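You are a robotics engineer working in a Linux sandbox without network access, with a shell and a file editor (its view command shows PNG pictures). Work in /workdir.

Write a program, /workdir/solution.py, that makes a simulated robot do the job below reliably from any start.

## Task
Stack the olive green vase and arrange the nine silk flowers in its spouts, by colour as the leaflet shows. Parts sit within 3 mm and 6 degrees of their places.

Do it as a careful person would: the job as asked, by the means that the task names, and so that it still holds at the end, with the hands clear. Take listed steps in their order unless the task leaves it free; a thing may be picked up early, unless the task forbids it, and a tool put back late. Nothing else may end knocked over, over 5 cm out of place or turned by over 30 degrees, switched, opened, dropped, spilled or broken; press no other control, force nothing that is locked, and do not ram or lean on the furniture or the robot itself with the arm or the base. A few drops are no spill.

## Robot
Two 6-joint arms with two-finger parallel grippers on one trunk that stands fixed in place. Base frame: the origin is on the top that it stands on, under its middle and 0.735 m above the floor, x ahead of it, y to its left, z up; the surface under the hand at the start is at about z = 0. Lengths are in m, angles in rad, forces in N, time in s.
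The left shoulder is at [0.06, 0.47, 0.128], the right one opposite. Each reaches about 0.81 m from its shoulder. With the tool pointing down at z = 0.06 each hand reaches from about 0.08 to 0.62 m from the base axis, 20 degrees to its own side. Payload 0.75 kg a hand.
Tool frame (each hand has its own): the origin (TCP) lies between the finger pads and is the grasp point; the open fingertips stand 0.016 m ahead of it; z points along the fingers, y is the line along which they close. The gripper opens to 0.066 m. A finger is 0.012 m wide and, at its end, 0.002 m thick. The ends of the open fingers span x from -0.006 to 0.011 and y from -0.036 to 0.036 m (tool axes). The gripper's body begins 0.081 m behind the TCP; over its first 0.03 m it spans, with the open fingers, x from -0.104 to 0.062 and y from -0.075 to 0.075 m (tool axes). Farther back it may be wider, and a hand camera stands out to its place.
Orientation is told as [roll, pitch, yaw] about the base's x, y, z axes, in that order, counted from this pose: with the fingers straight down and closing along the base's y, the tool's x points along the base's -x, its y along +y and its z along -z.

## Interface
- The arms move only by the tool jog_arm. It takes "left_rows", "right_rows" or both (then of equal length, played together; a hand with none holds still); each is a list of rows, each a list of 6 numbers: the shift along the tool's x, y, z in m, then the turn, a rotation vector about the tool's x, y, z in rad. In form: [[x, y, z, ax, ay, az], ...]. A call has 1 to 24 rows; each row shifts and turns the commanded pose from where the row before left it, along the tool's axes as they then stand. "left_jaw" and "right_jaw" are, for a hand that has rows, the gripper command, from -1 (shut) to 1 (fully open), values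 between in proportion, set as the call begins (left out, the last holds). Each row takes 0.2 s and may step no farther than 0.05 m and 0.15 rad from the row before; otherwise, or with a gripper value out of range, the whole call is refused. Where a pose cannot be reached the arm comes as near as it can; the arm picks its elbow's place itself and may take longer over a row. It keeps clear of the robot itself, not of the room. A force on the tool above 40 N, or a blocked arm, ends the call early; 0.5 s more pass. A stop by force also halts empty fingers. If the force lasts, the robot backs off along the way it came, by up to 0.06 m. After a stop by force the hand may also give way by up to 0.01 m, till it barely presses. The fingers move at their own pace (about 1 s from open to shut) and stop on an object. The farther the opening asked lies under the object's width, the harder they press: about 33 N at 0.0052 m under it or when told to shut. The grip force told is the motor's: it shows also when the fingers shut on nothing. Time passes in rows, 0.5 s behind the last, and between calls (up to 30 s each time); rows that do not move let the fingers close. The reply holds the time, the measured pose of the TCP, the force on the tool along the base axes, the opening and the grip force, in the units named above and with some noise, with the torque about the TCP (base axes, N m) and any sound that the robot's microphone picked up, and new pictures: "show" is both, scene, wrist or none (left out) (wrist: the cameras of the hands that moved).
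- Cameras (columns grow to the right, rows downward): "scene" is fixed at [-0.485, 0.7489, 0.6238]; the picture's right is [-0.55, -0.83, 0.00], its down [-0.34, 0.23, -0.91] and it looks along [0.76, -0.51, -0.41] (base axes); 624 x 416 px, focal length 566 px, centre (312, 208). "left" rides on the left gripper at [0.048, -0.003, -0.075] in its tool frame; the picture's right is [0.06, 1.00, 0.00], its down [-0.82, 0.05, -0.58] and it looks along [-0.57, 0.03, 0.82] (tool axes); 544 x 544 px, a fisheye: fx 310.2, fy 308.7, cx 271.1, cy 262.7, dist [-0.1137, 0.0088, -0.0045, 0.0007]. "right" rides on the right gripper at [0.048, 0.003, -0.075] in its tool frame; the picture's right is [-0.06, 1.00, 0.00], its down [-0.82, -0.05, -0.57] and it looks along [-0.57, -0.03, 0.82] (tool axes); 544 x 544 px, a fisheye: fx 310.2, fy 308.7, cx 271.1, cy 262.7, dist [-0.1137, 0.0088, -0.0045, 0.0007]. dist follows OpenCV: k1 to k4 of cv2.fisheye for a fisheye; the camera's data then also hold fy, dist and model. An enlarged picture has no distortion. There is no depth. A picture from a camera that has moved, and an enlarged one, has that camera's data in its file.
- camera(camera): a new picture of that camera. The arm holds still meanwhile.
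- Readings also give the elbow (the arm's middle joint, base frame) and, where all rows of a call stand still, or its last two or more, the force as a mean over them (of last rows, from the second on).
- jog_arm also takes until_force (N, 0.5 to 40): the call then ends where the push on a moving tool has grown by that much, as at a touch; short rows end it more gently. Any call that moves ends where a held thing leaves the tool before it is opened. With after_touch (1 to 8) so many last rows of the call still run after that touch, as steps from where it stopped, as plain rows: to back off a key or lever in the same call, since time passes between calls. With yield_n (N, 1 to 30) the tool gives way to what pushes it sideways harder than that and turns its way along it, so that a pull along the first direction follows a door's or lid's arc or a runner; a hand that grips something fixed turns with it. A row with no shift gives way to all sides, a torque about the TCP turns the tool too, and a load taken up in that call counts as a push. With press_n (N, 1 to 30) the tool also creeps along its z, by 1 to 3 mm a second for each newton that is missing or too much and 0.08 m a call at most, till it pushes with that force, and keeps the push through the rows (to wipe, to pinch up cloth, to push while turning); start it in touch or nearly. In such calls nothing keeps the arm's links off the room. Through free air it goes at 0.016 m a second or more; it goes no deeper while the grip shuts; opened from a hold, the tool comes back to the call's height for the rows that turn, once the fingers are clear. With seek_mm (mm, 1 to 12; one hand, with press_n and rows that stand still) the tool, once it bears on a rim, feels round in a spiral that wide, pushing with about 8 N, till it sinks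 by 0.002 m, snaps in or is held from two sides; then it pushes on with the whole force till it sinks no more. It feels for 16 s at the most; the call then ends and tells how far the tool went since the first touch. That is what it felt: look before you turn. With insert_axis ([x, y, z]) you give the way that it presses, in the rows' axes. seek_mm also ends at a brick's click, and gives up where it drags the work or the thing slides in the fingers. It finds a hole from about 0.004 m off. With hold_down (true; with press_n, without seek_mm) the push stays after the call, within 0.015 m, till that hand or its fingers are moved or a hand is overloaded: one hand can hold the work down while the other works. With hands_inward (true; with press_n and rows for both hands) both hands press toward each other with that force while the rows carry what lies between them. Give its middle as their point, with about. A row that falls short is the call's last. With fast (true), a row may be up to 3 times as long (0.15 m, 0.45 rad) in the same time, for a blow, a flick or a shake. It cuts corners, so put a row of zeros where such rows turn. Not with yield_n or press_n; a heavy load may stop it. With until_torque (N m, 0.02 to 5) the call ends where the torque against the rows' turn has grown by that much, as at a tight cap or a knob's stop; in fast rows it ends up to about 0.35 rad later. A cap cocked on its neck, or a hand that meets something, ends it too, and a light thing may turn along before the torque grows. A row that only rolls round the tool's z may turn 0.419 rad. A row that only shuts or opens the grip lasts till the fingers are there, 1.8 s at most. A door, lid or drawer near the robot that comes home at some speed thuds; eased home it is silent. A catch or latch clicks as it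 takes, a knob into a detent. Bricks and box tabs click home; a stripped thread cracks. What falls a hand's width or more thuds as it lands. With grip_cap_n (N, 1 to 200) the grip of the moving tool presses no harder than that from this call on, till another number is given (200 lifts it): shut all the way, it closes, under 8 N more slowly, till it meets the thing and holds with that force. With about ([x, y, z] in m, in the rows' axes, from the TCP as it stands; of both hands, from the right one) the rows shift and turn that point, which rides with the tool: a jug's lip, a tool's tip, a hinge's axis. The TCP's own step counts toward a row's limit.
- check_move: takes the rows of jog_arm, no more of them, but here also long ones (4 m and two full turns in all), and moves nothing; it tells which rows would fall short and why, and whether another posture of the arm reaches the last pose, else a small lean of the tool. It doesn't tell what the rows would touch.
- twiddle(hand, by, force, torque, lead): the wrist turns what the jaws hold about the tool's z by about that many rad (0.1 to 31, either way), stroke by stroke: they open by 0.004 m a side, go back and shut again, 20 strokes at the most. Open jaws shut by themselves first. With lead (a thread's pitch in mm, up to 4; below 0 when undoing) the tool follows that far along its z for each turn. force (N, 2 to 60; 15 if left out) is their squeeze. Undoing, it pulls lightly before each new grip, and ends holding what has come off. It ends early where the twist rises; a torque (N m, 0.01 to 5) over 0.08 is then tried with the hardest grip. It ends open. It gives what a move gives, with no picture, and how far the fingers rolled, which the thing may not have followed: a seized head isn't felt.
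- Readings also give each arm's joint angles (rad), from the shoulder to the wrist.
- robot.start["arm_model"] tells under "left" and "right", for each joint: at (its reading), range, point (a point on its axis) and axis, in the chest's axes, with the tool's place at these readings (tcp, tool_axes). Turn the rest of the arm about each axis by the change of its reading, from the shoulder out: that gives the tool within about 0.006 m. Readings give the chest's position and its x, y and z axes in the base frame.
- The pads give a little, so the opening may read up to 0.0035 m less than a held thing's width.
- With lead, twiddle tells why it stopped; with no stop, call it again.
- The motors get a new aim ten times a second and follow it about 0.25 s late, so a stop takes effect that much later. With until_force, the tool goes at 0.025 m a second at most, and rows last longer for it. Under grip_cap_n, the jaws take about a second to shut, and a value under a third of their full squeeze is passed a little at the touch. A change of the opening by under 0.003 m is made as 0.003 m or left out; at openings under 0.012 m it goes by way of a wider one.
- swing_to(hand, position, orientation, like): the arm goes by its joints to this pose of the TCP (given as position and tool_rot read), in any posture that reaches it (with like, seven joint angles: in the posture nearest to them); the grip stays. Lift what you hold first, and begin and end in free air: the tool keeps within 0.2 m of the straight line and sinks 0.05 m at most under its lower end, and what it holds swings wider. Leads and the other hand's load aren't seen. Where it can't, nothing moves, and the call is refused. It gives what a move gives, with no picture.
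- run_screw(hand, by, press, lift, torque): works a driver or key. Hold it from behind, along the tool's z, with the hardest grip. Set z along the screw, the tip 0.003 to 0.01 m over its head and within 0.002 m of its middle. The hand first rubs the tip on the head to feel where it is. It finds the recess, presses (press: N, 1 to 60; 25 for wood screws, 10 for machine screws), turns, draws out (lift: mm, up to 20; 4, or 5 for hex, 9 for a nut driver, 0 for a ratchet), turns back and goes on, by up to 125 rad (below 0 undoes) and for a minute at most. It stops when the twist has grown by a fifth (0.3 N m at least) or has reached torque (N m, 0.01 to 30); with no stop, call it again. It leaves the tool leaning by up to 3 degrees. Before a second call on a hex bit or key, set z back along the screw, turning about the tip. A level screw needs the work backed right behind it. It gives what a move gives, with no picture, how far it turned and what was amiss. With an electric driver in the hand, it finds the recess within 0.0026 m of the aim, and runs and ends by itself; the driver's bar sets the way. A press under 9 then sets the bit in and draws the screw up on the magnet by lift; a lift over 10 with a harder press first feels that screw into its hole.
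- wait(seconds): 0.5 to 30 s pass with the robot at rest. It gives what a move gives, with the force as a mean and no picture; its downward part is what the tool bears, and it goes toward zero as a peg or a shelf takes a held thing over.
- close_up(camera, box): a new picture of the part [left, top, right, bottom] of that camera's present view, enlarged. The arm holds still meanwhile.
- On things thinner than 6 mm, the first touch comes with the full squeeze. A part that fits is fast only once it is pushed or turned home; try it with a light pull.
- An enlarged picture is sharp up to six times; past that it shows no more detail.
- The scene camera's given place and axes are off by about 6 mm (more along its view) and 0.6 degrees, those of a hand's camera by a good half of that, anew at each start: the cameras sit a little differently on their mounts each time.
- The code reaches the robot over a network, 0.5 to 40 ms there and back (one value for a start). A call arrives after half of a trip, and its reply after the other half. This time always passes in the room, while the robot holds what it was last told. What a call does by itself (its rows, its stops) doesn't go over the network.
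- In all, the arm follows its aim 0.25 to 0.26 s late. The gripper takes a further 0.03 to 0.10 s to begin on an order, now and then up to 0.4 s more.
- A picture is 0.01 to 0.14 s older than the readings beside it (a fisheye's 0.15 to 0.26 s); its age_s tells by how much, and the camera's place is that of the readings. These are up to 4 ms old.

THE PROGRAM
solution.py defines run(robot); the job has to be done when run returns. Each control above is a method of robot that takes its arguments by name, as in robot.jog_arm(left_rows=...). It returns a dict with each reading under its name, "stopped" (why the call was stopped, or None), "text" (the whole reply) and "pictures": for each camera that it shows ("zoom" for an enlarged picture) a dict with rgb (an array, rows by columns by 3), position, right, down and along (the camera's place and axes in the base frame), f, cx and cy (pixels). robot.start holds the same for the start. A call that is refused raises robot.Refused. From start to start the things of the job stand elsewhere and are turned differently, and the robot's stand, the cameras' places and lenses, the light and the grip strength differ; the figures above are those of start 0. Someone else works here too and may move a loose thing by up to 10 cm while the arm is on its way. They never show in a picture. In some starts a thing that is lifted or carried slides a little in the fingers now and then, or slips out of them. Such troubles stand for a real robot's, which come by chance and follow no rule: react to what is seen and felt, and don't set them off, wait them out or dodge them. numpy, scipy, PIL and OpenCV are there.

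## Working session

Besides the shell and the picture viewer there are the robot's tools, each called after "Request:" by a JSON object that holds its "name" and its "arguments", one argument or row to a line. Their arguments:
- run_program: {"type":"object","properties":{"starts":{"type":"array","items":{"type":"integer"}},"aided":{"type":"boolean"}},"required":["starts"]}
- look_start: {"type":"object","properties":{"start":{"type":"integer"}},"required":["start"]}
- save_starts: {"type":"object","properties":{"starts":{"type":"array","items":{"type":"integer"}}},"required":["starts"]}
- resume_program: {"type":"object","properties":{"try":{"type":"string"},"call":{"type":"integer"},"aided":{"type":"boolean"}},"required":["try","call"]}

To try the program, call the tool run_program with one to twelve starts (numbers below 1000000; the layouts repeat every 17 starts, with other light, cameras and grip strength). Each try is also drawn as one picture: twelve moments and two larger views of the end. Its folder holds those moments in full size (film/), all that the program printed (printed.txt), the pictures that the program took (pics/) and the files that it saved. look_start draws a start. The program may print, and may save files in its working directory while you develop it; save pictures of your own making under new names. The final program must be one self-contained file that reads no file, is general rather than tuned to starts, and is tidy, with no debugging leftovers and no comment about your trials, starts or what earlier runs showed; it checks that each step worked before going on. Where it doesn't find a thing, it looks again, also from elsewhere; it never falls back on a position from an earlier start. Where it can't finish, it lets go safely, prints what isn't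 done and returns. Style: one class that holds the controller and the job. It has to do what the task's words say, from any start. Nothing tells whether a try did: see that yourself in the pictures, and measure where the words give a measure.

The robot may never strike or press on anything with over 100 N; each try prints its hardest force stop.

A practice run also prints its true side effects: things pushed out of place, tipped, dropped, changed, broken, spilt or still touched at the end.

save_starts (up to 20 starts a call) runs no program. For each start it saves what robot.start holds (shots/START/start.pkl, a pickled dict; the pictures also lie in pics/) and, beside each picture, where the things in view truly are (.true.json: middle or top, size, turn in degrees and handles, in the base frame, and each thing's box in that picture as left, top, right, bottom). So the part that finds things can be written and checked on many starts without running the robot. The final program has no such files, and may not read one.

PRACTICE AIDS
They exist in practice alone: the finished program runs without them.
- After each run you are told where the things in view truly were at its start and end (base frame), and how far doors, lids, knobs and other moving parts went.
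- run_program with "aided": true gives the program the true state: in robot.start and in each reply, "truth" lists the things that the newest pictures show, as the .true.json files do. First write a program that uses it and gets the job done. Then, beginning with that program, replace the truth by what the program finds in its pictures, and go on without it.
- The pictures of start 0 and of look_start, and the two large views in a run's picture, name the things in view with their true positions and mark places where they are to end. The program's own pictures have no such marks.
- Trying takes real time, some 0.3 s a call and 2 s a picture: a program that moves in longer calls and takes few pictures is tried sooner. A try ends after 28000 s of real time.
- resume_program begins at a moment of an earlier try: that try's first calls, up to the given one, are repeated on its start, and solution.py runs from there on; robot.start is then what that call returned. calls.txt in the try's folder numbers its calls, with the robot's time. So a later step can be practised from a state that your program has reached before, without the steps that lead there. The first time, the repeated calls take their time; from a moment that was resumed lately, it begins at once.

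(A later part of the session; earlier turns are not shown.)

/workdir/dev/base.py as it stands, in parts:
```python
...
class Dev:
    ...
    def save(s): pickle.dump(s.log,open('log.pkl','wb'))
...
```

```bash
cd /workdir && sed -n 1000,1450p solution.py
```

```text
                            if other is not None and self.ease(arm, other) > -0.12
                            and np.abs(other - posture).max() < 1.6]

    def route(self, arm, goal, opening, effort):
        """The corners of a short way to a posture that keeps clear of everything, or None.

        With more effort it tries more corners and then does with narrower margins.
        """
        start, obstacles = self.posture(arm), self.obstacles(arm)
        ends = self.clearance(arm, [start, goal], obstacles, opening, arm.load)
        extra, share = ((0, 1.0), (100, 1.0), (150, 0.6), (200, 0.25))[effort]
        checked = {}

        def free(a, b):
            """Whether a stretch is clear; near the way's ends it may be as tight as they are."""
            key = (a.tobytes(), b.tobytes())
            if key not in checked:
                postures = self.spread_out([a, b], 12 * MM)
                places = tool_at(arm.chain, postures)[:, :3, 3]
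                needed = np.full(len(postures), 25 * MM)
                for end, gap in zip((start, goal), ends):
                    away = length(places - tool_at(arm.chain, end)[:3, 3])
                    needed = np.minimum(needed, min(gap, 15 * MM) - 2 * MM + 0.12 * away)
                gaps = self.clearance(arm, postures, obstacles, opening, arm.load)
                checked[key] = (gaps >= np.minimum(needed, needed * share)).all()
            return checked[key]

        high = solve_arm(arm.chain, pose([0.22, arm.side * 0.24, 0.35], axes_along(
            [0.4, -0.5 * arm.side, -0.75], -UP)))
        firsts = [first for first in self.raised(arm, start, extra) if free(start, first)]
        lasts = [last for last in self.raised(arm, goal, extra) if free(last, goal)]
        ways = [[start, first, *middle, last, goal]
                for first in firsts for last in lasts for middle in ([], [high])]
        ways = [[a for a, b in zip(way, way[1:] + [None]) if a is not b] for way in ways]
        ways.sort(key=lambda way: length(np.diff(way, axis=0) * JOINT_REACH).sum())
        ways = ways[::len(ways) // 150 + 1]
        return next((way for way in ways if all(free(a, b) for a, b in zip(way, way[1:]))), None)

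    def travel(self, arm, *targets, opening=None, needed=True):
        """Go to the first of some tool poses that has a clear way to it; its index, or None."""
        goals = [solve_arm(arm.chain, target) for target in targets]
        found = ((index, self.route(arm, goal, max(arm.opening, opening or 0), effort))
                 for effort in range(4) for index, goal in enumerate(goals) if goal is not None)
        index, way = next((entry for entry in found if entry[1]), (None, None))
        if not way:
            if not needed:
                return None
            raise self.Setback(f'the {arm.name} arm finds no clear way')
        postures = self.spread_out(way, 2 * MM)
        share = np.linspace(0, 1, len(postures) // 14 + 4)[1:]
        share = 0.45 * share + 0.55 * share ** 2 * (3 - 2 * share)
        arm.bias, arm.way_out = arm.bias / 2, None
        eased = postures[np.round(share * (len(postures) - 1)).astype(int)]
        self.follow(arm, eased, opening=opening)
        if np.abs(self.posture(arm) - way[-1]).max() > 0.12:
            raise self.Setback(f'the {arm.name} arm did not arrive')
        return index

    @staticmethod
    def rest_pose(arm):
        return pose([0.24, arm.side * 0.33, 0.3], axes_along([0.3, -0.25 * arm.side, -1], -UP))

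    def strayed(self, arm):
        return length(self.tool(arm)[:3, 3] - self.rest_pose(arm)[:3, 3])

    def make_room(self, arm=None):
        """Send every arm but this one to its place of rest."""
        for other in self.arms:
            if other is not arm and self.strayed(other) > 30 * MM:
                self.travel(other, self.rest_pose(other))

    # ------------------------------------------------------------ looking

    def camera(self, arm):
        return self.tool(arm) @ arm.mount

    def look(self, arm, points=None, margin=16):
        """A picture from a hand, enlarged around points of the base frame if any are given."""
        if points is None:
            picture = self.robot.camera(camera=arm.name)['pictures'][arm.name]
        else:
            seen = carry(inverse(self.camera(arm)), points)
            ahead = unit(seen)[:, 2]
            pixels = project(arm.lens, seen[ahead > min(0.62, ahead.max() - 0.1)])
            low = np.clip(pixels.min(0) - margin, 8, arm.lens.size - 108)
            high = np.clip(pixels.max(0) + margin, low + 100, arm.lens.size - 8)
            box = [int(value) for value in (*low, *high)]
            picture = self.robot.close_up(camera=arm.name, box=box)['pictures']['zoom']
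        view = view_of(picture)
        view.camera, view.arm, view.angles = self.camera(arm), arm, arm.angles.copy()
        view.opening = arm.opening
        return view

    def screens(self, view, ignore=()):
        """What may hide things in a view, as (shape, pose in the base frame) pairs."""
        found = [(thing.part.shape, thing.frame) for thing in self.things(ignore)]
        tool, load = view.camera @ inverse(view.arm.mount), view.arm.load
        found.append((fingers(view.opening, whole=True), tool))
        if load and not any(load.thing is other for other in ignore):
            found.append((load.part.shape, tool @ load.frame))
        return found

    def viewpoint(self, arm, target, swing, dip, distance):
        """The tool pose that shows a point between and ahead of the fingers.

        The line of sight is swung from the shoulder's direction and dips by these degrees.
        """
        level = turn(UP * swing * DEG) @ unit((target - arm.chain.points[1]) * [1, 1, 0])
        sight = level * np.cos(dip * DEG) - UP * np.sin(dip * DEG)
        axes = axes_along(sight, -UP) @ turn([0, 0.3, 0])
        return pose(target - sight * distance - axes @ arm.mount[:3, 3], axes)

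    def go_and_see(self, arm, target, swing, dip, distance):
        """Bring a free hand's camera to a viewpoint above the kit; False if it cannot get there."""
        tool = self.viewpoint(arm, np.asarray(target, float), swing, dip, distance)
        room = self.room(arm, tool, self.obstacles(arm, other_arm=False))
        if arm.load or tool[2, 3] < 0.18 or room < 20 * MM:
            return False
        self.make_room(arm)
        return self.travel(arm, tool, opening=FULL_OPENING, needed=False) is not None

    def fit_camera(self, arm):
        """Find where the camera sits on its hand from the sight of the fingertips."""
        tips = carry(self.tool(arm), [[x, y, 0.016] for x in (0.016, -0.02) for y in (-0.05, 0.05)])
        view = self.look(arm, tips)
        guesses = [shifted(inverse(arm.mount), UP * depth * MM) for depth in (-8, -4, 0, 4, 8)]
        fit = max((track(view, fingers(arm.opening), guess, stiffness_of(5, 5, 5, 0.4, 0.4, 0.4),
                         search=45, reaches=(14, 9, 6, 4, 3, 2.5)) for guess in guesses),
                  key=lambda fit: fit.match)
        if fit.match > arm.mount_match:
            arm.mount, arm.mount_match = inverse(fit.frame), fit.match

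    def find_part(self, view, part, body, lying=False, slack=1.0, ignore=()):
        """Search a view for a part that stands or lies about; its pose or None."""
        height = BOARD_TOP + (carry(part.lying, UP * part.middle)[2] if lying else part.middle)
        screens = self.screens(view, ignore)
        guesses = (lying_guesses if lying else standing_guesses)(green_map(view, height), part)
        patches = [poses for place, poses in guesses
                   if all(length(place - thing.frame[:2, 3]) - thing.part.width
                          > (not lying) * part.width for thing in self.things(ignore))
                   and not hidden(screens, view.camera[:3, 3], np.r_[place, height])]
        tilt = 1 + 2 * slack
        stiffness = (stiffness_of(6, 15, 15, 8, 2, 3, pivot=part.middle) if lying
                     else stiffness_of(25, 25, 3 + 9 * slack, tilt, tilt, 10))
        fit = best_fit(view, body, sum(patches[:8], []), stiffness, screens,
                       reach=(12 if lying else 25) * MM, keep=4)
        if not good(fit, 0.55):
            return None
        view = self.look(view.arm, carry(fit.place, body.points), margin=20)
        fit = best_fit(view, body, self.turned(fit.place, (0, -8, 8)), stiffness,
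                       self.screens(view, ignore), reach=8 * MM, persist=2)
        if not good(fit, 0.68) or fit.count < 60 or (part is FLOWER and tip_match(fit) < 0.5):
            return None
        if not lying:
            return stood_up(fit.place)
        return fit.place if abs(carry(fit.place, UP * part.middle)[2] - height) < 22 * MM else None

    def handy_first(self):
        """The arms, first the one that is away from its place of rest."""
        return sorted(self.arms, key=lambda arm: -self.strayed(arm))

    def sweep(self):
        """Look over the work area from ever more viewpoints, strewn a little after setbacks."""
        rounds = [((0.29, 0.12, 0, 72), (0.33, 0.25, -30, 66)),
                  ((0.22, 0.2, 10, 62), (0.38, 0.22, 15, 62), (0.2, 0.1, -20, 80)),
                  ((0.3, 0.1, -45, 58), (0.3, 0.1, 45, 58), (0.42, 0, 0, 62), (0.3, 0.38, -20, 75))]
        for viewpoints in rounds:
            for arm in self.handy_first():
                strewn = self.dice.normal(size=4) * [0.02, 0.02, 8, 3] * (self.setbacks > 2)
                for x, y, swing, dip in viewpoints + strewn:
                    if self.go_and_see(arm, [x, arm.side * y, 0.05], -arm.side * swing, dip, 0.33):
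                        yield self.look(arm)

    def circle(self, height, distance):
        """Go round the vase with one hand's camera after the other, giving the arm at each stop."""
        for arm in self.handy_first():
            for swing, dip in ((0, 62), (-50, 42), (-15, 36), (25, 38), (55, 52)):
                middle = carry(self.base.frame, UP * height)
                if self.go_and_see(arm, middle, arm.side * swing, dip, distance):
                    yield arm

    def find_base(self):
        """Search for the base with whatever is stacked on it; its pose."""
        body, ignore = self.stack()[0], [self.base] + [slot.thing for slot in self.slots]
        for view in self.sweep():
            frame = self.find_part(view, BASE, body, ignore=ignore)
            if frame is not None:
                return frame
        raise self.Setback('the vase base was not found')

    def calibrate(self):
        """Find the base, view it from many postures, and fit the joints' offsets to that."""
        for arm in self.arms:
            self.fit_camera(arm)
        self.base = self.new_thing(BASE, self.find_base())
        sightings = []
        for arm in self.circle(BASE.middle, 0.265):
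            if arm.mount_match < 0.9:
                self.fit_camera(arm)
            view = self.look(arm, carry(self.base.frame, BASE.shape.points), margin=28)
            fit = best_fit(view, BASE.shape, self.turned(self.base.frame, (0, -6, 6)),
                           stiffness_of(15, 15, 12, 3, 3, 5), self.screens(view, [self.base]),
                           reach=35 * MM, keep=3, persist=4)
            if good(fit, 0.72):
                sightings.append((arm, view.angles, fit.frame))
                self.fit_offsets(sightings)
        if min(sum(seen[0] is arm for seen in sightings) for arm in self.arms) < 2:
            raise self.Setback('the vase base was not seen well enough')

    @staticmethod
    def turned(frame, degrees):
        """A frame turned about the vertical by each of some angles."""
        return [pose(frame[:3, 3], turn(UP * angle * DEG) @ frame[:3, :3]) for angle in degrees]

    def fit_offsets(self, sightings):
        """Fit the joints' offsets and the base's place to all sightings of the base."""
        def misses(values):
            base = upright(values[12:14], values[15], values[14])
            out = [values[:12] / np.tile(OFFSET_SPREAD, 2), [(values[14] - BOARD_TOP) / MM]]
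            for arm, angles, frame in sightings:
                offset = values[:6] if arm is self.arms[0] else values[6:12]
                out.append(twist_between(tool_at(arm.chain, angles + offset),
                                         base @ inverse(arm.mount @ frame))
                           / np.repeat([1.5 * MM, 0.5 * DEG], 3))
            return np.hstack(out)

        start = np.r_[self.arms[0].offset, self.arms[1].offset, self.base.frame[:3, 3],
                      yaw_of(self.base.frame)]
        values = least_squares(misses, start, loss='soft_l1', f_scale=2, x_scale=0.01, ftol=1e-4).x
        self.arms[0].offset, self.arms[1].offset = values[:6], values[6:12]
        self.base.frame = upright(values[12:14], values[15])

    def new_thing(self, part, frame, in_holder=True, hue=None):
        """A thing as it is found; once it is set into the vase it has a slot."""
        holder = None
        if part.holder and in_holder:
            holder = Record(part=part.holder, frame=frame)
            self.holders = [holder] + [other for other in self.holders
                                       if length(other.frame[:2, 3] - frame[:2, 3]) > 25 * MM]
        return Record(part=part, frame=frame, holder=holder, slot=None, arm=None, colour=None,
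                      hues=[] if hue is None else [hue])

    def note_flowers(self, view):
        """Note the flower heads in a view.

        The leaflet shows flowers too, so a new one counts only if an enlarged picture shows it
        standing in a holder.
        """
        body, stiffness = FLOWER.standing, stiffness_of(6, 6, 1.5, 0.4, 0.4, 8)
        for hue, place in flower_heads(view, BOARD_TOP + HEAD_HEIGHT):
            steepness = unit(view.camera[:3, 3] - np.r_[place, BOARD_TOP + HEAD_HEIGHT])[2]
            known = [one for one in self.things() if length(one.frame[:2, 3] - place) < 35 * MM]
            if steepness < 0.5 or any(not (thing.holder and thing.hues)
                                      or abs(np.mean(thing.hues) - hue) > 0.5 for thing in known):
                continue
            fit = best_fit(view, body, self.turned(upright(place), range(0, 90, 10)), stiffness,
                           self.screens(view, known), reach=9 * MM, keep=3)
            if known and good(fit, 0.72):
                known[0].hues.append(hue)
            elif not known and good(fit, 0.62):
                close = self.look(view.arm, carry(fit.place, body.points))
                fit = best_fit(close, body, self.turned(stood_up(fit.place), (0, -10, 10)),
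                               stiffness, self.screens(close), reach=5 * MM, persist=1)
                if good(fit, 0.72) and fit.count >= 40:
                    self.items.append(self.new_thing(FLOWER, stood_up(fit.place), hue=hue))

    def name_colours(self):
        """Tell the loose flowers' colours by their hues; a full set of marigolds, by rank."""
        flowers = sorted((thing for thing in self.loose() if thing.hues),
                         key=lambda flower: np.mean(flower.hues))
        for flower in flowers:
            flower.colour = min(HUES, key=lambda name: abs(HUES[name] - np.mean(flower.hues)))
        marigolds = [flower for flower in flowers if flower.colour != 'white']
        wanted = sorted((slot.colour for slot in self.slots
                         if not slot.thing and slot.colour in ('yellow', 'orange')), key=HUES.get)
        if len(wanted) == len(marigolds):
            for flower, colour in zip(marigolds, wanted):
                flower.colour = colour

    def missing(self):
        """An open slot for each kind of thing of which too few have been found."""
        kinds = {self.name_of(slot): self.of_kind(slot.part, slot.colour) for slot in self.slots}
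        return [slots[0] for slots, things in kinds.values() if len(slots) > len(things)]

    def survey(self, fallen):
        """Look for what the open slots lack, standing as it was laid out, or also fallen over."""
        for view in self.sweep():
            self.note_flowers(view)
            self.name_colours()
            for slot in self.missing():
                part = slot.part
                body = part.shape if fallen else part.standing
                frame = None if part is FLOWER else self.find_part(view, part, body, slack=0)
                if frame is None and fallen and part.lying is not None:
                    frame = self.find_part(view, part, body, lying=True)
                if frame is not None:
                    hue = HUES.get(slot.colour)
                    self.items.append(self.new_thing(part, frame, not fallen, hue))
                    self.name_colours()
            if not self.missing():
                self.lost = []
                return
        self.setbacks += 3
        raise self.Setback('not found: ' + ', '.join(map(self.name_of, self.missing())))

    @staticmethod
    def name_of(slot):
        return f"{slot.colour or 'the'} {slot.part.name}"

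    def forget(self, thing):
        """Have a loose thing searched for anew; till it is found, the arms avoid its old place."""
        if not thing.slot:
            self.items = [other for other in self.items if other is not thing]
            self.lost.append(thing)

    # ------------------------------------------------------------ planning

    def make_slots(self):
        """The places to fill, in the base's frame and in the leaflet's steps.

        The base's marigolds go by the diagonals as seen from the robot: yellow far left and
        near right, orange far right and near left.
        """
        tier = lifted(BASE_SOCKET, -TIER.depth)
        neck = lifted(tier @ TIER_SOCKET, -NECK.depth)
        places = [(2, 1, BASE_SOCKET, TIER, None), (3, 2, tier @ TIER_SOCKET, NECK, None),
                  (4, 3, neck @ NECK_MOUTH, FLOWER, 'orange')]
        places += [(5, 2, tier @ mouth, FLOWER, 'white') for mouth in TIER_MOUTHS]
        for mouth in BASE_MOUTHS:
            ahead, left, _ = self.base.frame[:3, :3] @ mouth[:3, 3]
            places.append((6, 1, mouth, FLOWER, 'yellow' if ahead * left > 0 else 'orange'))
        slots = []
        for step, after, mouth, part, colour in places:
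            sag = turn([0, STEM_SAG * (mouth[2, 2] < 0.99), 0])
            rest = lifted(mouth, -part.depth / 2) @ lifted(pose(axes=sag), -part.depth / 2)
            slots.append(Record(step=step, after=after, seat=lifted(mouth, -part.depth), rest=rest,
                                part=part, colour=colour, thing=None, arm=None, checked=False,
                                redone=0))
        return slots

    def settle(self, frame):
        """Take the base to stand at a pose, and with it all that sits in it."""
        self.base.frame = frame
        for slot in self.slots:
            if slot.thing:
                slot.thing.frame = frame @ slot.rest

    def worth(self, arm, tools, obstacles, opening, floor):
        """How good a row of tool poses is, by the room around the arm and the ease of its joints.

        After setbacks, chance has a say too, so that the next try differs from the last.
        """
        postures = [solve_arm(arm.chain, tool) for tool in tools]
        if any(posture is None for posture in postures) or np.ptp(postures, axis=0).max() > 1:
            return -np.inf
        ease = self.ease(arm, postures)
        gap = ease > 0 and self.clearance(arm, postures, obstacles, opening, floor=floor).min()
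        if gap < 2 * MM:
            return -np.inf
        twist = np.abs(np.array(postures)[:, [3, 5]]).max(0).sum()
        stretch = max(1.25 - postures[0][2], 0)
        return (np.log(min(gap, 22 * MM) / (22 * MM)) + 2.5 * min(ease, 0.4) - 0.12 * twist
                - 1.5 * stretch + self.dice.normal() * 0.08 * max(self.setbacks - 1, 0))

    @staticmethod
    def way_up(frame):
        """The direction in which a part is lifted from a pose."""
        return UP if lies(frame) else frame[:3, 2]

    def spins(self, arm, part, frame, grasp, obstacles):
        """The turns about a part's axis at which it can be taken from a pose or set there.

        Gives (worth, degrees) pairs, the best first.
        """
        within = carry(inverse(frame), obstacles[:, :3])
        obstacles = obstacles[(length(within[:, :2]) > 8 * MM) | (within[:, 2] > 60 * MM)]
        floor = min(BOARD_TOP, carry(frame, part.shape.points)[:, 2].min())
        options = []
        for spin in part.spins:
            tool = spun(frame, spin) @ grasp
            tools = [tool, lifted(tool, -part.approach),
                     shifted(tool, self.way_up(frame) * (part.lift + 15 * MM))]
            options.append((self.worth(arm, tools, obstacles, part.opening, floor), spin))
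        return sorted((option for option in options if option[0] > -np.inf), reverse=True)

    def loose(self):
        return [thing for thing in self.items if not thing.slot]

    @staticmethod
    def grasps(things):
        part = things[0].part
        return part.low_grasps if any(lies(thing.frame) for thing in things) else part.grasps

    def spins_to_take(self, arm, thing, grasp, later=False):
        """Turns for a thing, now or later, when the other loose things are gone."""
        obstacles = self.obstacles(arm, self.loose() if later else [thing], False)
        return self.spins(arm, thing.part, thing.frame, grasp, obstacles)

    def spins_to_set(self, arm, slot, grasp, thing=None):
        """Turns for a slot, now for a thing or else later, when it is the last of its step."""
        balls = [balls_at(self.base.frame @ other.rest, other.part) for other in self.slots
                 if not thing and other is not slot and other.step <= slot.step and not other.thing]
        balls.append(self.obstacles(arm, [thing] if thing else self.loose(), False))
        return self.spins(arm, slot.part, self.base.frame @ slot.seat, grasp, np.vstack(balls))

    def of_kind(self, part, colour):
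        """The open slots and the loose things of a kind."""
        slots = [slot for slot in self.slots if not slot.thing]
        return [[one for one in group if one.part is part and one.colour == colour]
                for group in (slots, self.loose())]

    def share_out(self, slots, things):
        """Pair slots with things, and note in both which arm had best deal with them."""
        ways = [(arm, grasp) for arm in self.arms for grasp in self.grasps(things)]
        takes = [[top_worth(self.spins_to_take(arm, thing, grasp, later=True))
                  for arm, grasp in ways] for thing in things]
        sets = [[top_worth(self.spins_to_set(arm, slot, grasp))
                 for arm, grasp in ways] for slot in slots]
        worths = np.array(sets)[:, None] + takes
        for i, j in zip(*linear_sum_assignment(-worths.max(2))):
            slots[i].arm = things[j].arm = ways[worths[i, j].argmax()][0]

    def moves(self, step, slots, things):
        """(worth, slot, thing, arm, grasp) for a step.

        Fallen things come first, if need be only to be laid down elsewhere. To depart from the
        sharing out costs worth.
        """
        self.share_out(slots, things)
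        slots = [slot for slot in slots if slot.step == step]
        for arm, grasp in itertools.product(self.arms, self.grasps(things)):
            takes = [top_worth(self.spins_to_take(arm, thing, grasp)) - 8 * (thing.arm is not arm)
                     + 40 * lies(thing.frame) for thing in things]
            for slot in slots if max(takes) > HOPELESS / 2 else ():
                thing = things[int(np.argmax(takes))]
                worth = max(takes) + top_worth(self.spins_to_set(arm, slot, grasp, thing))
                yield worth - 8 * (slot.arm is not arm), slot, thing, arm, grasp
        for arm, thing in itertools.product(self.arms, things):
            slot = max(slots, key=lambda slot: slot.arm is arm)
            for grasp in thing.part.spare_grasps if lies(thing.frame) else ():
                yield top_worth(self.spins_to_take(arm, thing, grasp)) + 15, slot, thing, arm, grasp

    def choose(self):
        """The easiest move of the next step, or while that is blocked, of a later one."""
        slots = [slot for slot in self.slots if not slot.thing
                 and all(other.thing for other in self.slots if other.step == slot.after)]
        steps = sorted({slot.step for slot in slots})
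        for step in steps[:1] + steps[:0:-1]:
            kinds = {slot.colour: slot.part for slot in slots if slot.step == step}
            moves = [move for colour, part in kinds.items()
                     for move in self.moves(step, *self.of_kind(part, colour))]
```

```bash
cd /workdir && sed -n 1450,1903p solution.py
```

```text
                     for move in self.moves(step, *self.of_kind(part, colour))]
            if top_worth(moves) > HOPELESS / 2:
                break
        return self.easiest(moves)

    def handy_place(self, arm):
        """A free place between the holders, to lay the load down and take it again for its slot."""
        load, obstacles = arm.load, self.obstacles(arm, other_arm=False)
        ways = [(other, grasp) for other in self.arms for grasp in load.part.low_grasps
                if self.spins_to_set(other, load.slot, grasp, load.thing)]
        places = [(a.frame[:2, 3] + b.frame[:2, 3]) / 2
                  for a, b in itertools.combinations(self.holders, 2)]
        places.sort(key=lambda place: -(length(obstacles[:, :2] - place) - obstacles[:, 3]).min())
        options = []
        for place, yaw in itertools.product(places[:14], range(0, 360, 30)):
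            frame = upright(place, yaw * DEG) @ load.part.lying
            options_here = self.spins(arm, load.part, frame, inverse(load.frame), obstacles)
            for worth, spin in options_here[:1]:
                again = [option for other, grasp in ways
                         for option in self.spins(other, load.part, frame, grasp, obstacles)]
                options.append((worth + 2 * top_worth(again), spun(frame, spin)))
        return self.easiest(options)[0] if top_worth(options) > HOPELESS / 2 else load.origin

    def easiest(self, moves):
        if top_worth(moves) < HOPELESS / 2:
            raise self.Setback('no hand can get at the next part')
        return max(moves, key=lambda move: move[0])[1:]

    # ------------------------------------------------------------ taking a thing

    def locate(self, arm, thing, slack):
        """Look at a thing where it stands or lies and put its pose right; slack is in mm."""
        body = thing.part.standing if thing.holder else thing.part.shape
        view = self.look(arm, carry(thing.frame, body.points[body.points[:, 2] < 0.1]),
                         margin=12 + 5 * slack)
        turns = (0, -8, 8) if slack > 3 else (0,)
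        tilt = 1 if thing.frame[2, 2] > 0.99 else 2
        fit = best_fit(view, body, self.turned(thing.frame, turns),
                       stiffness_of(slack, slack, slack, tilt, tilt, 5, pivot=thing.part.middle),
                       self.screens(view, [thing]), reach=3 * slack * MM, persist=slack // 3)
        if not good(fit, 0.55):
            raise self.Setback(f'the {thing.part.name} is not where it was')
        thing.frame = fit.place
        if thing.holder:
            thing.holder.frame = fit.place

    def grasp(self, arm, thing, grasp):
        """Bring the fingers around a thing and shut them; gives its pose in the tool's frame."""
        part = thing.part

        def aim(spin, back=0.0):
            return lifted(spun(thing.frame, spin) @ grasp, -back)

        self.make_room(arm)
        spins = [spin for _, spin in self.spins_to_take(arm, thing, grasp)[:4]]
        spin = spins[self.travel(arm, *(aim(spin, part.approach) for spin in spins),
                                 opening=part.opening)]
        self.locate(arm, thing, 6)
        self.glide(arm, aim(spin, part.approach - 10 * MM), point=PAD)
        arm.way_out = aim(spin, part.approach)
        self.locate(arm, thing, 2)
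        for _ in range(3):
            self.glide(arm, aim(spin), point=PAD, within=1.3 * MM)
            self.locate(arm, thing, 2)
            if length(carry(self.tool(arm), PAD) - carry(aim(spin), PAD)) < 1.8 * MM:
                break
        held = inverse(self.tool(arm)) @ spun(thing.frame, spin)
        self.set_jaws(arm, 0.0, rows=4)
        if not self.grips(arm, part):
            raise self.Setback(f'the fingers missed the {part.name}')
        return held

    def take(self, slot, thing, arm, grasp):
        """Grasp a thing for a slot and lift it clear.

        The load's frame is its pose in the tool's frame as last seen, given is the one that later
        pictures are held against, and error is what touching has shown its foot to be off by.
        """
        try:
            held = self.grasp(arm, thing, grasp)
        except self.Setback:
            self.forget(thing)
            raise
        pivot = carry(grasp, PAD)[2]
        held[1, 3] -= carry(held, UP * pivot)[1]
        astray = thing.frame[2, 2] < 0.99 or bool(thing.part.holder and not thing.holder)
        spare = lies(thing.frame) and any(grasp is one for one in thing.part.spare_grasps)
        slot.thing = thing.slot = thing.holder = None
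        arm.load = Record(thing=thing, part=thing.part, slot=slot, seat=slot.seat, pivot=pivot,
                          origin=self.tool(arm) @ held, frame=held, given=held, error=np.zeros(3),
                          doubtful=astray, examined=False, spare=spare, tries=0)
        arm.way_out = shifted(self.tool(arm), self.way_up(thing.frame) * thing.part.lift)
        self.glide(arm, arm.way_out, 8 * MM, within=3 * MM)
        if not astray:
            self.check_load(arm)

    @staticmethod
    def grips(arm, part):
        return 0.35 * part.thickness < arm.opening < part.thickness + 8 * MM

    def check_grip(self, arm):
        if not self.grips(arm, arm.load.part):
            raise self.Setback(f'the {arm.load.part.name} has slipped from the fingers')

    def load_points(self, arm):
        points = arm.load.part.shape.points
        return carry(self.tool(arm) @ arm.load.frame, points[points[:, 2] < 0.095])

    def fit_load(self, view, frame, load, screens):
        """The fit of a load that should be close to a pose."""
        if load.part is FLOWER:
            return find_tip(view, frame, load.pivot, screens)
        stiffness = stiffness_of(1, 1.5, 1, 1.5, 1, 3, pivot=load.pivot)
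        return best_fit(view, load.part.shape, [frame], stiffness, screens, reach=3 * MM)

    def check_load(self, arm):
        """See that the load sits in the fingers as it did, and put its pose a little right."""
        self.check_grip(arm)
        load, view, tool = arm.load, self.look(arm, self.load_points(arm)), self.tool(arm)
        fit = self.fit_load(view, tool @ load.given, load, self.screens(view, [load.thing]))
        if good(fit, 0.6):
            load.frame = inverse(tool) @ fit.place
            load.doubtful = length((load.frame - load.given)[[0, 2], 3]) > 2.5 * MM
        else:
            load.doubtful = not load.examined
        if load.doubtful:
            raise self.Setback(f'the {load.part.name} may have shifted in the fingers')

    def showings(self, arm):
        """Pairs of poses in which the other hand's camera sees the load's side, the best first."""
        other, found = self.other(arm), []
        obstacles = self.obstacles(arm, other_arm=False)
        for x, y, z, dip in itertools.product((0.26, 0.33, 0.4), (-0.18, -0.09, 0, 0.09, 0.18),
                                              (0.2, 0.26, 0.33), (50, 40, 30)):
            spot = np.array([x, y, z])
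            viewer = self.viewpoint(other, spot, 0, dip, 0.23)
            sight = unit(spot - (viewer @ other.mount)[:3, 3])
            ahead = unit((spot - arm.chain.points[1]) * [1, 1, 0]) - 0.8 * UP
            across = np.cross(sight, ahead)
            axes = axes_along(ahead - sight * (ahead @ sight), -across * np.sign(across[2]))
            tool = pose(spot - axes @ PAD, axes)
            gap = min(self.room(arm, tool, obstacles), self.room(other, viewer, obstacles))
            if gap > 25 * MM:
                found.append((min(gap, 45 * MM) / MM + dip + self.dice.normal(), tool, viewer))
        return [entry[1:] for entry in sorted(found, key=lambda entry: -entry[0])]

    def show(self, arm):
        """Hold the load up before the other hand's camera; gives that camera's view."""
        other, poses = self.other(arm), self.showings(arm)[:3]
        self.make_room(arm)
        _, viewer = poses[self.travel(arm, *(tool for tool, _ in poses))]
        self.travel(other, viewer, opening=FULL_OPENING)
        self.check_grip(arm)
        tips = carry(self.tool(arm), fingers(arm.opening).points)
        return self.look(other, np.vstack([self.load_points(arm), tips]), margin=35)

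    def examine(self, arm):
        """Measure anew how the load sits in the fingers: from the side, then from its own hand."""
        load, view = arm.load, self.show(arm)
        screens = self.screens(view)
        fit = best_fit(view, fingers(arm.opening), [self.tool(arm)],
                       stiffness_of(5, 1, 5, 0.3, 1, 0.3),
                       screens + [(load.part.shape, self.tool(arm) @ load.frame)], reach=14 * MM)
        tool = fit.place if good(fit, 0.6) else self.tool(arm)
        screens.append((fingers(arm.opening, whole=True), tool))
        grip = lifted(tool @ load.given, load.pivot)
        guesses = [lifted(grip @ pose(axes=turn([0, swing * DEG, 0])), slide * MM - load.pivot)
                   for swing in range(-48, 49, 6) for slide in (-10, 0, 10)]
        stiffness = stiffness_of(5, 0.3, 6, 0.3, 5, 3, pivot=load.pivot)
        fit = best_fit(view, load.part.shape, guesses, stiffness, screens, reach=8 * MM, keep=5)
        fit = fit and self.fit_load(view, fit.place, load, screens)
        if not good(fit, 0.55):
            raise self.Setback(f'the {load.part.name} cannot be made out in the fingers')
        load.frame = inverse(tool) @ fit.place
        view = self.look(arm, self.load_points(arm))
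        screens = self.screens(view, [load.thing])
        fit = self.fit_load(view, self.tool(arm) @ load.frame, load, screens)
        if good(fit, 0.6):
            load.frame = inverse(self.tool(arm)) @ fit.place
        load.given, load.error, load.doubtful, load.examined = load.frame, np.zeros(3), False, True

    def put_back(self, arm):
        """Set the load down where it stood, or if it had fallen, where it is easier to take."""
        load = arm.load
        place = self.handy_place(arm) if lies(load.origin) else load.origin
        tool, way = place @ inverse(load.frame), self.way_up(place)
        self.make_room(arm)
        self.travel(arm, shifted(tool, way * load.part.lift))
        arm.way_out, load.thing.frame = self.tool(arm), place
        for height in np.linspace(load.part.lift, 0, 9):
            self.glide(arm, shifted(tool, way * height))
            if (self.tool(arm) - tool)[:3, 3] @ way > height + 7 * MM:
                break
        self.release(arm)
        self.setbacks += 1

    # ------------------------------------------------------------ setting it in

    def stack(self, without=None):
        """The shape of the vase as far as it is stacked, and the things that make it up."""
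        stacked = [slot for slot in self.slots
                   if slot.thing and slot.thing is not without and slot.part is not FLOWER]
        pieces = sum((placed(slot.seat, slot.part.pieces) for slot in stacked), BASE.pieces)
        return shape(pieces), [self.base] + [slot.thing for slot in stacked]

    def sight_vase(self, arm, slot, slack, points):
        """Look at a slot and some more points and put the vase's pose right; the view, or None."""
        body, members = self.stack(without=slot.thing)
        mouth = carry(slot.seat, UP * slot.part.depth)
        near = body.points[length(body.points - mouth) < slot.part.around + 6 * slack * MM]
        view = self.look(arm, np.vstack([carry(self.base.frame, near), points]))
        stiffness = stiffness_of(*slack * np.array([1, 1, 1, 0.25, 0.25, 0.5]), pivot=mouth[2])
        fit = best_fit(view, body, [self.base.frame], stiffness, self.screens(view, members),
                       reach=3 * slack * MM, persist=slack // 2)
        if good(fit, 0.6):
            self.settle(fit.place)
            return view

    def sight_slot(self, arm, slack):
        """Look at the slot that the load is meant for."""
        if not self.sight_vase(arm, arm.load.slot, slack, self.load_points(arm)):
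            self.base_moved = True
            raise self.Setback('the vase is not where it was')

    def foot(self, arm):
        """Where the load's foot is in the frame of its seat."""
        load = arm.load
        return carry(inverse(self.base.frame @ load.seat) @ self.tool(arm) @ load.frame, load.error)

    def aim_foot(self, arm, point):
        """The tool pose that has the load in line with its seat and its foot at a point."""
        load = arm.load
        return self.base.frame @ load.seat @ pose(point - load.error) @ inverse(load.frame)

    def hover(self, arm, aside):
        """Steer the load's foot to a point just over the mouth of its slot."""
        part = arm.load.part
        for _ in range(4):
            self.glide(arm, self.aim_foot(arm, np.r_[aside, part.depth + 5 * MM]),
                       point=arm.load.frame[:3, 3], within=0.8 * part.play)
            self.sight_slot(arm, 2)
            if length(self.foot(arm)[:2] - aside) < part.play:
                break

    def lower(self, arm, aside):
        """Lower the load along its slot till it is held up (True) or well past its seat (False).

        In the mouth it pushes on a little longer, and gives way to what guides it.
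        """
        axis, foot = (self.base.frame @ arm.load.seat)[:3, 2], self.foot(arm)
        goal, friction = np.r_[aside, foot[2]], np.inf
        while foot[2] > -9 * MM:
            before, bias = foot, arm.bias.copy()
            entering = foot[2] > arm.load.part.depth - 10 * MM
            goal[2] -= 4.5 * MM if foot[2] > 7 * MM else 3 * MM
            self.glide(arm, self.aim_foot(arm, goal), step=30 * MM, learn=0.3)
            self.check_grip(arm)
            foot, friction = self.foot(arm), min(friction, arm.force @ axis)
            behind, push = foot[2] - goal[2], arm.force @ axis - friction
            if behind > 2.5 * MM:
                arm.bias = bias
                goal[:2] += 0.7 * entering * (foot - goal)[:2]
            strain = max(push / (9 if entering else 5.5), behind / ((10 if entering else 7) * MM))
            if strain > (1 if before[2] - foot[2] < 1.5 * MM else 1.7):
                return True
        return False

    def set_in(self, arm):
        """Bring the load over its slot, thread it in and push it home.

        A picture tells least about the distance along the line of sight; where the foot meets
        the rim instead, the height at which it does so tells that.
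        """
        load, slot, part = arm.load, arm.load.slot, arm.load.part
        above = UP * (part.depth + 28 * MM)
        self.make_room(arm)
        seats = [spun(slot.seat, spin) for _, spin in
                 self.spins_to_set(arm, slot, inverse(load.frame), load.thing)[:4]]
        if not seats:
            return self.put_back(arm)
        tools = [self.base.frame @ seat @ pose(above) @ inverse(load.frame) for seat in seats]
        load.seat = seats[self.travel(arm, *tools)]
        for aside in ASIDES:
            self.check_load(arm)
            self.sight_slot(arm, 6)
            arm.way_out = self.aim_foot(arm, above)
            self.hover(arm, aside)
            held_up, foot = self.lower(arm, aside), self.foot(arm)
            if held_up and foot[2] < 0.45 * part.depth:
                return self.release(arm)
            self.glide(arm, self.aim_foot(arm, above + foot * [1, 1, 0]))
            if not held_up:
                break
            sight_line = unit(-carry(inverse(load.frame), arm.mount[:3, 3]))
            beyond = np.clip((part.depth - 1.5 * MM - foot[2]) / sight_line[2], -5 * MM, 5 * MM)
            load.error = load.error + beyond * sight_line
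        load.doubtful = True
        raise self.Setback(f'the {part.name} does not go in')

    def deliver(self, arm):
        """Go on with a load; one that keeps giving trouble is put back, to be taken afresh."""
        self.check_grip(arm)
        arm.load.tries += 1
        if arm.load.spare or arm.load.tries > 4:
            return self.put_back(arm)
        if arm.load.doubtful:
            self.examine(arm)
        self.set_in(arm)

    def release(self, arm):
        """Let go and draw back. At its slot the load is taken to be in it, elsewhere to be lost."""
        load, foot = arm.load, self.foot(arm)
        at_slot = length(foot[:2]) < 15 * MM and foot[2] < load.part.depth + 35 * MM
        self.slacken(arm)
        self.set_jaws(arm, load.part.opening, rows=3)
        if at_slot:
            load.slot.thing, load.slot.checked, load.thing.slot = load.thing, False, load.slot
            self.settle(self.base.frame)
        self.forget(load.thing)
        arm.load = None
        if arm.way_out is not None:
            arm.way_out = lifted(self.tool(arm), -load.part.approach)
            self.glide(arm, arm.way_out, 16 * MM)

    # ------------------------------------------------------------ checking

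    def height_in(self, arm, slot):
        """How far above its seat a thing sits: infinite if it is gone, None if it is hidden."""
        part, thing = slot.part, slot.thing
        view = self.sight_vase(arm, slot, 5, carry(thing.frame, part.shape.points))
        guesses = [lifted(thing.frame, up * MM) for up in (0, 4, 8, 14, 22)]
        fit = view and best_fit(view, part.shape, guesses,
                                stiffness_of(1, 1, 3, 3, 3, 3, pivot=part.depth / 2),
                                self.screens(view, [thing]), reach=5 * MM, keep=5)
        if not fit or fit.count < 16:
            return None
        if fit.match < 0.45:
            return np.inf
        sees_height = part is not FLOWER or fit.found[fit.points[:, 2] > 71 * MM].sum() > 2
        if fit.match > 0.6 and sees_height:
            return (inverse(self.base.frame @ slot.seat) @ fit.place)[2, 3]

    def inspect(self, slots):
        """Make sure that things sit in their slots, looking from elsewhere while in doubt."""
        for slot in slots:
            slot.heights = []
        at_hand = [arm for arm in self.arms if arm.way_out is not None]
        for arm in itertools.chain(at_hand, self.circle(0.14, 0.32)):
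            for slot in slots:
                height = None if slot.checked else self.height_in(arm, slot)
                if height is not None:
                    slot.heights.append(height)
                    slot.checked = height < SEATED
            self.settle(stood_up(self.base.frame))
            if all(slot.checked or len(slot.heights) > 2 for slot in slots):
                break
        for slot in slots:
            if not slot.checked and len(slot.heights) > 1 and slot.redone < 3:
                return self.put_right(slot, min(slot.heights))
            slot.checked = True
        self.setbacks = 0

    def put_right(self, slot, height):
        """Take a thing that stands proud out of its slot again; one that is not there is lost."""
        thing = slot.thing
        slot.redone += 1
        if height == np.inf:
            slot.thing = thing.slot = None
            self.forget(thing)
            raise self.Setback(f'{self.name_of(slot)} is not in its place')
        thing.frame = lifted(thing.frame, height)
        self.take(slot, thing, *self.easiest(
            [(top_worth(self.spins_to_take(arm, thing, grasp)), arm, grasp)
             for arm in self.arms for grasp in slot.part.grasps]))

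    # ------------------------------------------------------------ the whole job

    def back_off(self):
        """After a setback, leave close quarters the way the hands came."""
        for arm in self.arms:
            if arm.load and not self.grips(arm, arm.load.part):
                self.release(arm)
            elif arm.shut and not arm.load:
                self.set_jaws(arm, max(arm.opening + 10 * MM, FLOWER.opening), rows=3)
            if arm.way_out is not None:
                self.glide(arm, arm.way_out)

    def find_base_again(self):
        """Search for the vase; of its four alike turns, take the one nearest to the last."""
        frame = self.find_base()
        turned_by = wrapped(4 * (yaw_of(frame) - yaw_of(self.base.frame))) / 4
        self.settle(upright(frame[:2, 3], yaw_of(self.base.frame) + turned_by))
        self.base_moved = False

    def advance(self):
        """Do the next thing that the job needs; False when there is none."""
        loaded = [arm for arm in self.arms if arm.load]
        unchecked = [slot for slot in self.slots if slot.thing and not slot.checked]
        if not self.slots:
            self.calibrate()
            self.slots = self.make_slots()
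        elif self.base_moved:
            self.find_base_again()
        elif loaded:
            self.deliver(loaded[0])
        elif unchecked:
            self.inspect(unchecked)
        elif self.missing():
            self.survey(fallen=bool(self.lost) or self.setbacks > 1)
        elif not all(slot.thing for slot in self.slots):
            self.take(*self.choose())
        elif not self.looked_over:
            self.make_room()
            self.looked_over = True
            for slot in self.slots:
                slot.checked = slot.part is not FLOWER
        else:
            return False
        return True

    def attempt(self, action):
        """Run an action; False if it met with a setback."""
        try:
            action()
        except (self.Setback, self.robot.Refused) as trouble:
            print('Setback:', trouble)
            self.setbacks += 1
            return False
        return True

    def work(self):
        while self.setbacks < MOST_SETBACKS and self.advance():
            pass

    def run(self):
        """Do the job, leave the hands empty and clear, and tell what is not done."""
        for _ in range(4 * MOST_SETBACKS):
            if self.attempt(self.work):
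                break
            self.attempt(self.back_off) or self.attempt(self.back_off)
        for arm in self.arms:
            if arm.load and not self.attempt(lambda: self.put_back(arm)) and arm.load:
                self.attempt(lambda: self.release(arm))
        self.attempt(self.make_room) or self.attempt(self.make_room)
        undone = [f'{self.name_of(slot)} (step {slot.step})' for slot in self.slots
                  if not (slot.thing and slot.checked)]
        if undone or not self.slots:
            print('Not done:', ', '.join(undone) or 'everything')
        else:
            print('The vase is stacked and the nine flowers are arranged.')


def run(robot):
    Florist(robot).run()
```

```bash
cd /workdir && ls runs/040_start80/pics | tail -8; ls runs/040_start80/pics | wc -l; python3 - <<'E'
from PIL import Image, ImageDraw
import glob
tiles=[]
for s in (80,83,84):
    im=Image.open(f'runs/040_start{s}/film.png').convert('RGB')
    t=im.crop((0,600,1280,1000)); ImageDraw.Draw(t).text((4,4),str(s),fill=(255,255,0)); tiles.append(t)
row=Image.new('RGB',(1280,400))
for k,n in enumerate(('00','02','03')):
    im=Image.open(glob.glob(f'runs/040_start78/film/{n}_*.png')[0]).convert('RGB').crop((220,140,480,340)).resize((426,328),Image.LANCZOS)
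    ImageDraw.Draw(im).text((4,4),'78 '+n,fill=(255,0,255)); row.paste(im,(k*426,0))
tiles.append(row)
out=Image.new('RGB',(1280,1530))
for k,t in enumerate(tiles): out.paste(t,(0,k*400))
out.save('dev/end040b.png')
E
```

```text
639_zoom.json
639_zoom.png
640_zoom.json
640_zoom.png
641_zoom.json
641_zoom.png
643_zoom.json
643_zoom.png
296
```

View /workdir/dev/end040b.png

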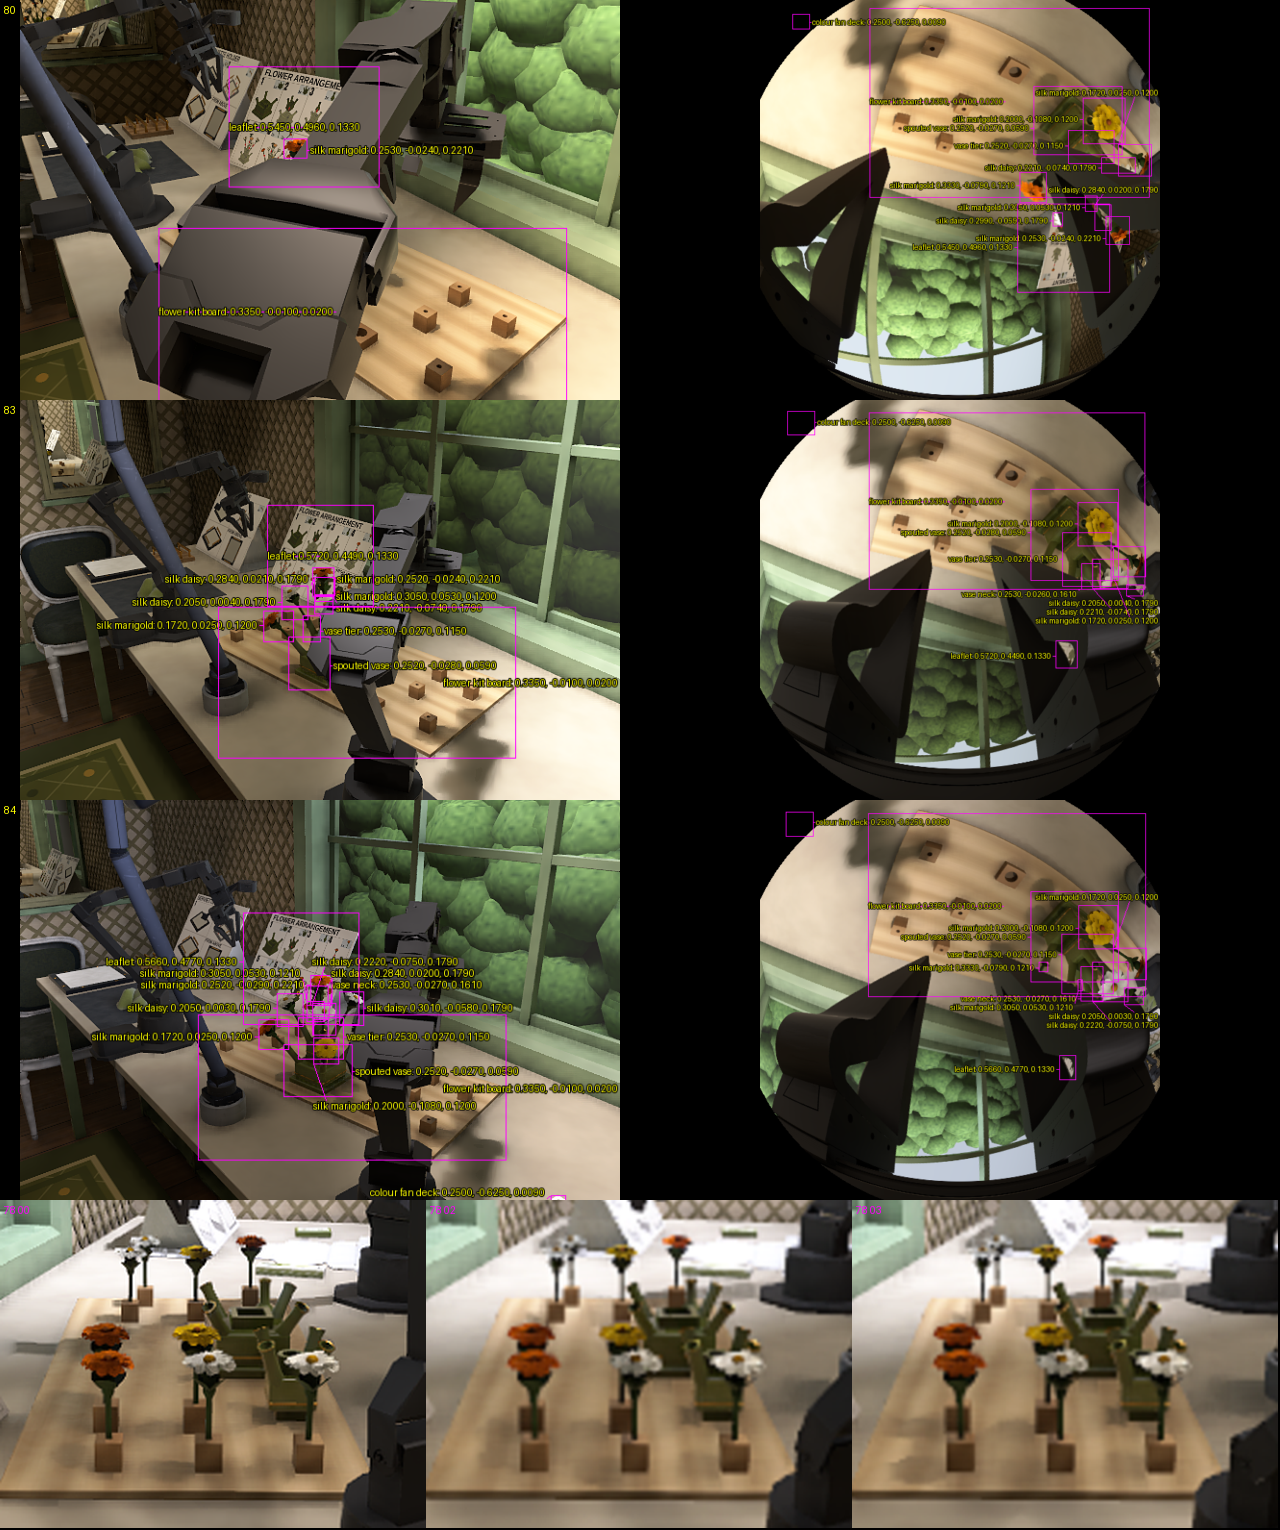

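```bash
cd /workdir && python3 - <<'E'
from PIL import Image, ImageDraw, ImageChops
import glob
ims=[Image.open(glob.glob(f'runs/040_start78/film/{n}_*.png')[0]).convert('RGB') for n in ('01','02','03')]
box=(350,195,440,290)
out=Image.new('RGB',(1800,475))
for k,im in enumerate(ims): out.paste(im.crop(box).resize((450,475),Image.LANCZOS),(k*450,0))
out.paste(ImageChops.difference(ims[1],ims[2]).point(lambda v:min(255,v*4)).crop(box).resize((450,475),Image.LANCZOS),(1350,0))
out.save('dev/t78.png')
import numpy as np
# base, tier (xyz, turn), neck, neck flower, as reported at the end of starts 76-87
R={76:((252,-27,-78),(253,-27,-78),(253,-27),(255,-29)),77:((252,-28,-78),(253,-27,-79),(252,-27),(255,-25)),
78:((252,-28,-78),(253,-27,-78),(252,-27),(251,-29)),79:((252,-27,-78),(252,-27,-79),(253,-27),(250,-25)),
80:((252,-27,-78),(252,-27,-79),(252,-27),(253,-24)),81:((253,-28,-79),(253,-28,-80),(253,-27),(254,-24)),
82:((252,-28,-78),(252,-27,-80),(252,-27),(254,-25)),83:((252,-28,-78),(253,-27,-78),(253,-26),(252,-24)),
84:((252,-27,-78),(253,-27,-78),(253,-27),(252,-29)),85:((252,-28,-78),(253,-27,-78),(253,-27),(252,-30)),
86:((252,-28,-78),(253,-27,-78),(253,-27),(250,-26)),87:((252,-28,-78),(253,-27,-78),(253,-27),(255,-29))}
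for s,(b,t,n,f) in R.items():
    d=lambda a,c: round(float(np.hypot(a[0]-c[0],a[1]-c[1])),1)
    print(s,'tier-base',d(t,b),'turn',t[2]-b[2],'neck-tier',d(n,t),'top flower middle-neck',d(f,n))
E
sed -n 55,100p runs/040_start78/calls.txt | tr '\n' ';'
```

```text
76 tier-base 1.0 turn 0 neck-tier 0.0 top flower middle-neck 2.8
77 tier-base 1.4 turn -1 neck-tier 1.0 top flower middle-neck 3.6
78 tier-base 1.4 turn 0 neck-tier 1.0 top flower middle-neck 2.2
79 tier-base 0.0 turn -1 neck-tier 1.0 top flower middle-neck 3.6
80 tier-base 0.0 turn -1 neck-tier 0.0 top flower middle-neck 3.2
81 tier-base 0.0 turn -1 neck-tier 1.0 top flower middle-neck 3.2
82 tier-base 1.0 turn -2 neck-tier 0.0 top flower middle-neck 2.8
83 tier-base 1.4 turn 0 neck-tier 1.0 top flower middle-neck 2.2
84 tier-base 1.0 turn 0 neck-tier 0.0 top flower middle-neck 2.2
85 tier-base 1.4 turn 0 neck-tier 0.0 top flower middle-neck 3.2
86 tier-base 1.4 turn 0 neck-tier 0.0 top flower middle-neck 3.2
87 tier-base 1.4 turn 0 neck-tier 0.0 top flower middle-neck 2.8
55 98.9 s jog_arm;56 98.9 s camera;57 104.3 s jog_arm;58 104.3 s camera;59 108.5 s jog_arm;60 111.6 s jog_arm;61 114.2 s jog_arm;62 114.2 s camera;63 114.5 s close_up;64 118.8 s jog_arm;65 118.8 s close_up;66 123.1 s jog_arm;67 123.1 s camera;68 124.8 s close_up;69 128.4 s jog_arm;70 128.4 s close_up;71 129.8 s jog_arm;72 129.8 s close_up;73 131.1 s jog_arm;74 132.0 s jog_arm;75 132.9 s jog_arm;76 133.9 s jog_arm;77 133.9 s close_up;78 135.5 s jog_arm;79 136.6 s jog_arm;80 137.6 s jog_arm;81 138.5 s jog_arm;82 139.4 s jog_arm;83 139.4 s close_up;84 144.1 s jog_arm;85 144.1 s close_up;86 144.2 s close_up;87 145.4 s jog_arm;88 146.6 s jog_arm;89 147.7 s jog_arm;90 148.8 s jog_arm;91 150.0 s jog_arm;92 150.0 s close_up;93 151.2 s jog_arm;94 152.1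 s jog_arm;95 153.1 s jog_arm;96 154.2 s jog_arm;97 154.2 s close_up;98 155.2 s jog_arm;99 156.3 s jog_arm;100 157.3 s jog_arm;
```

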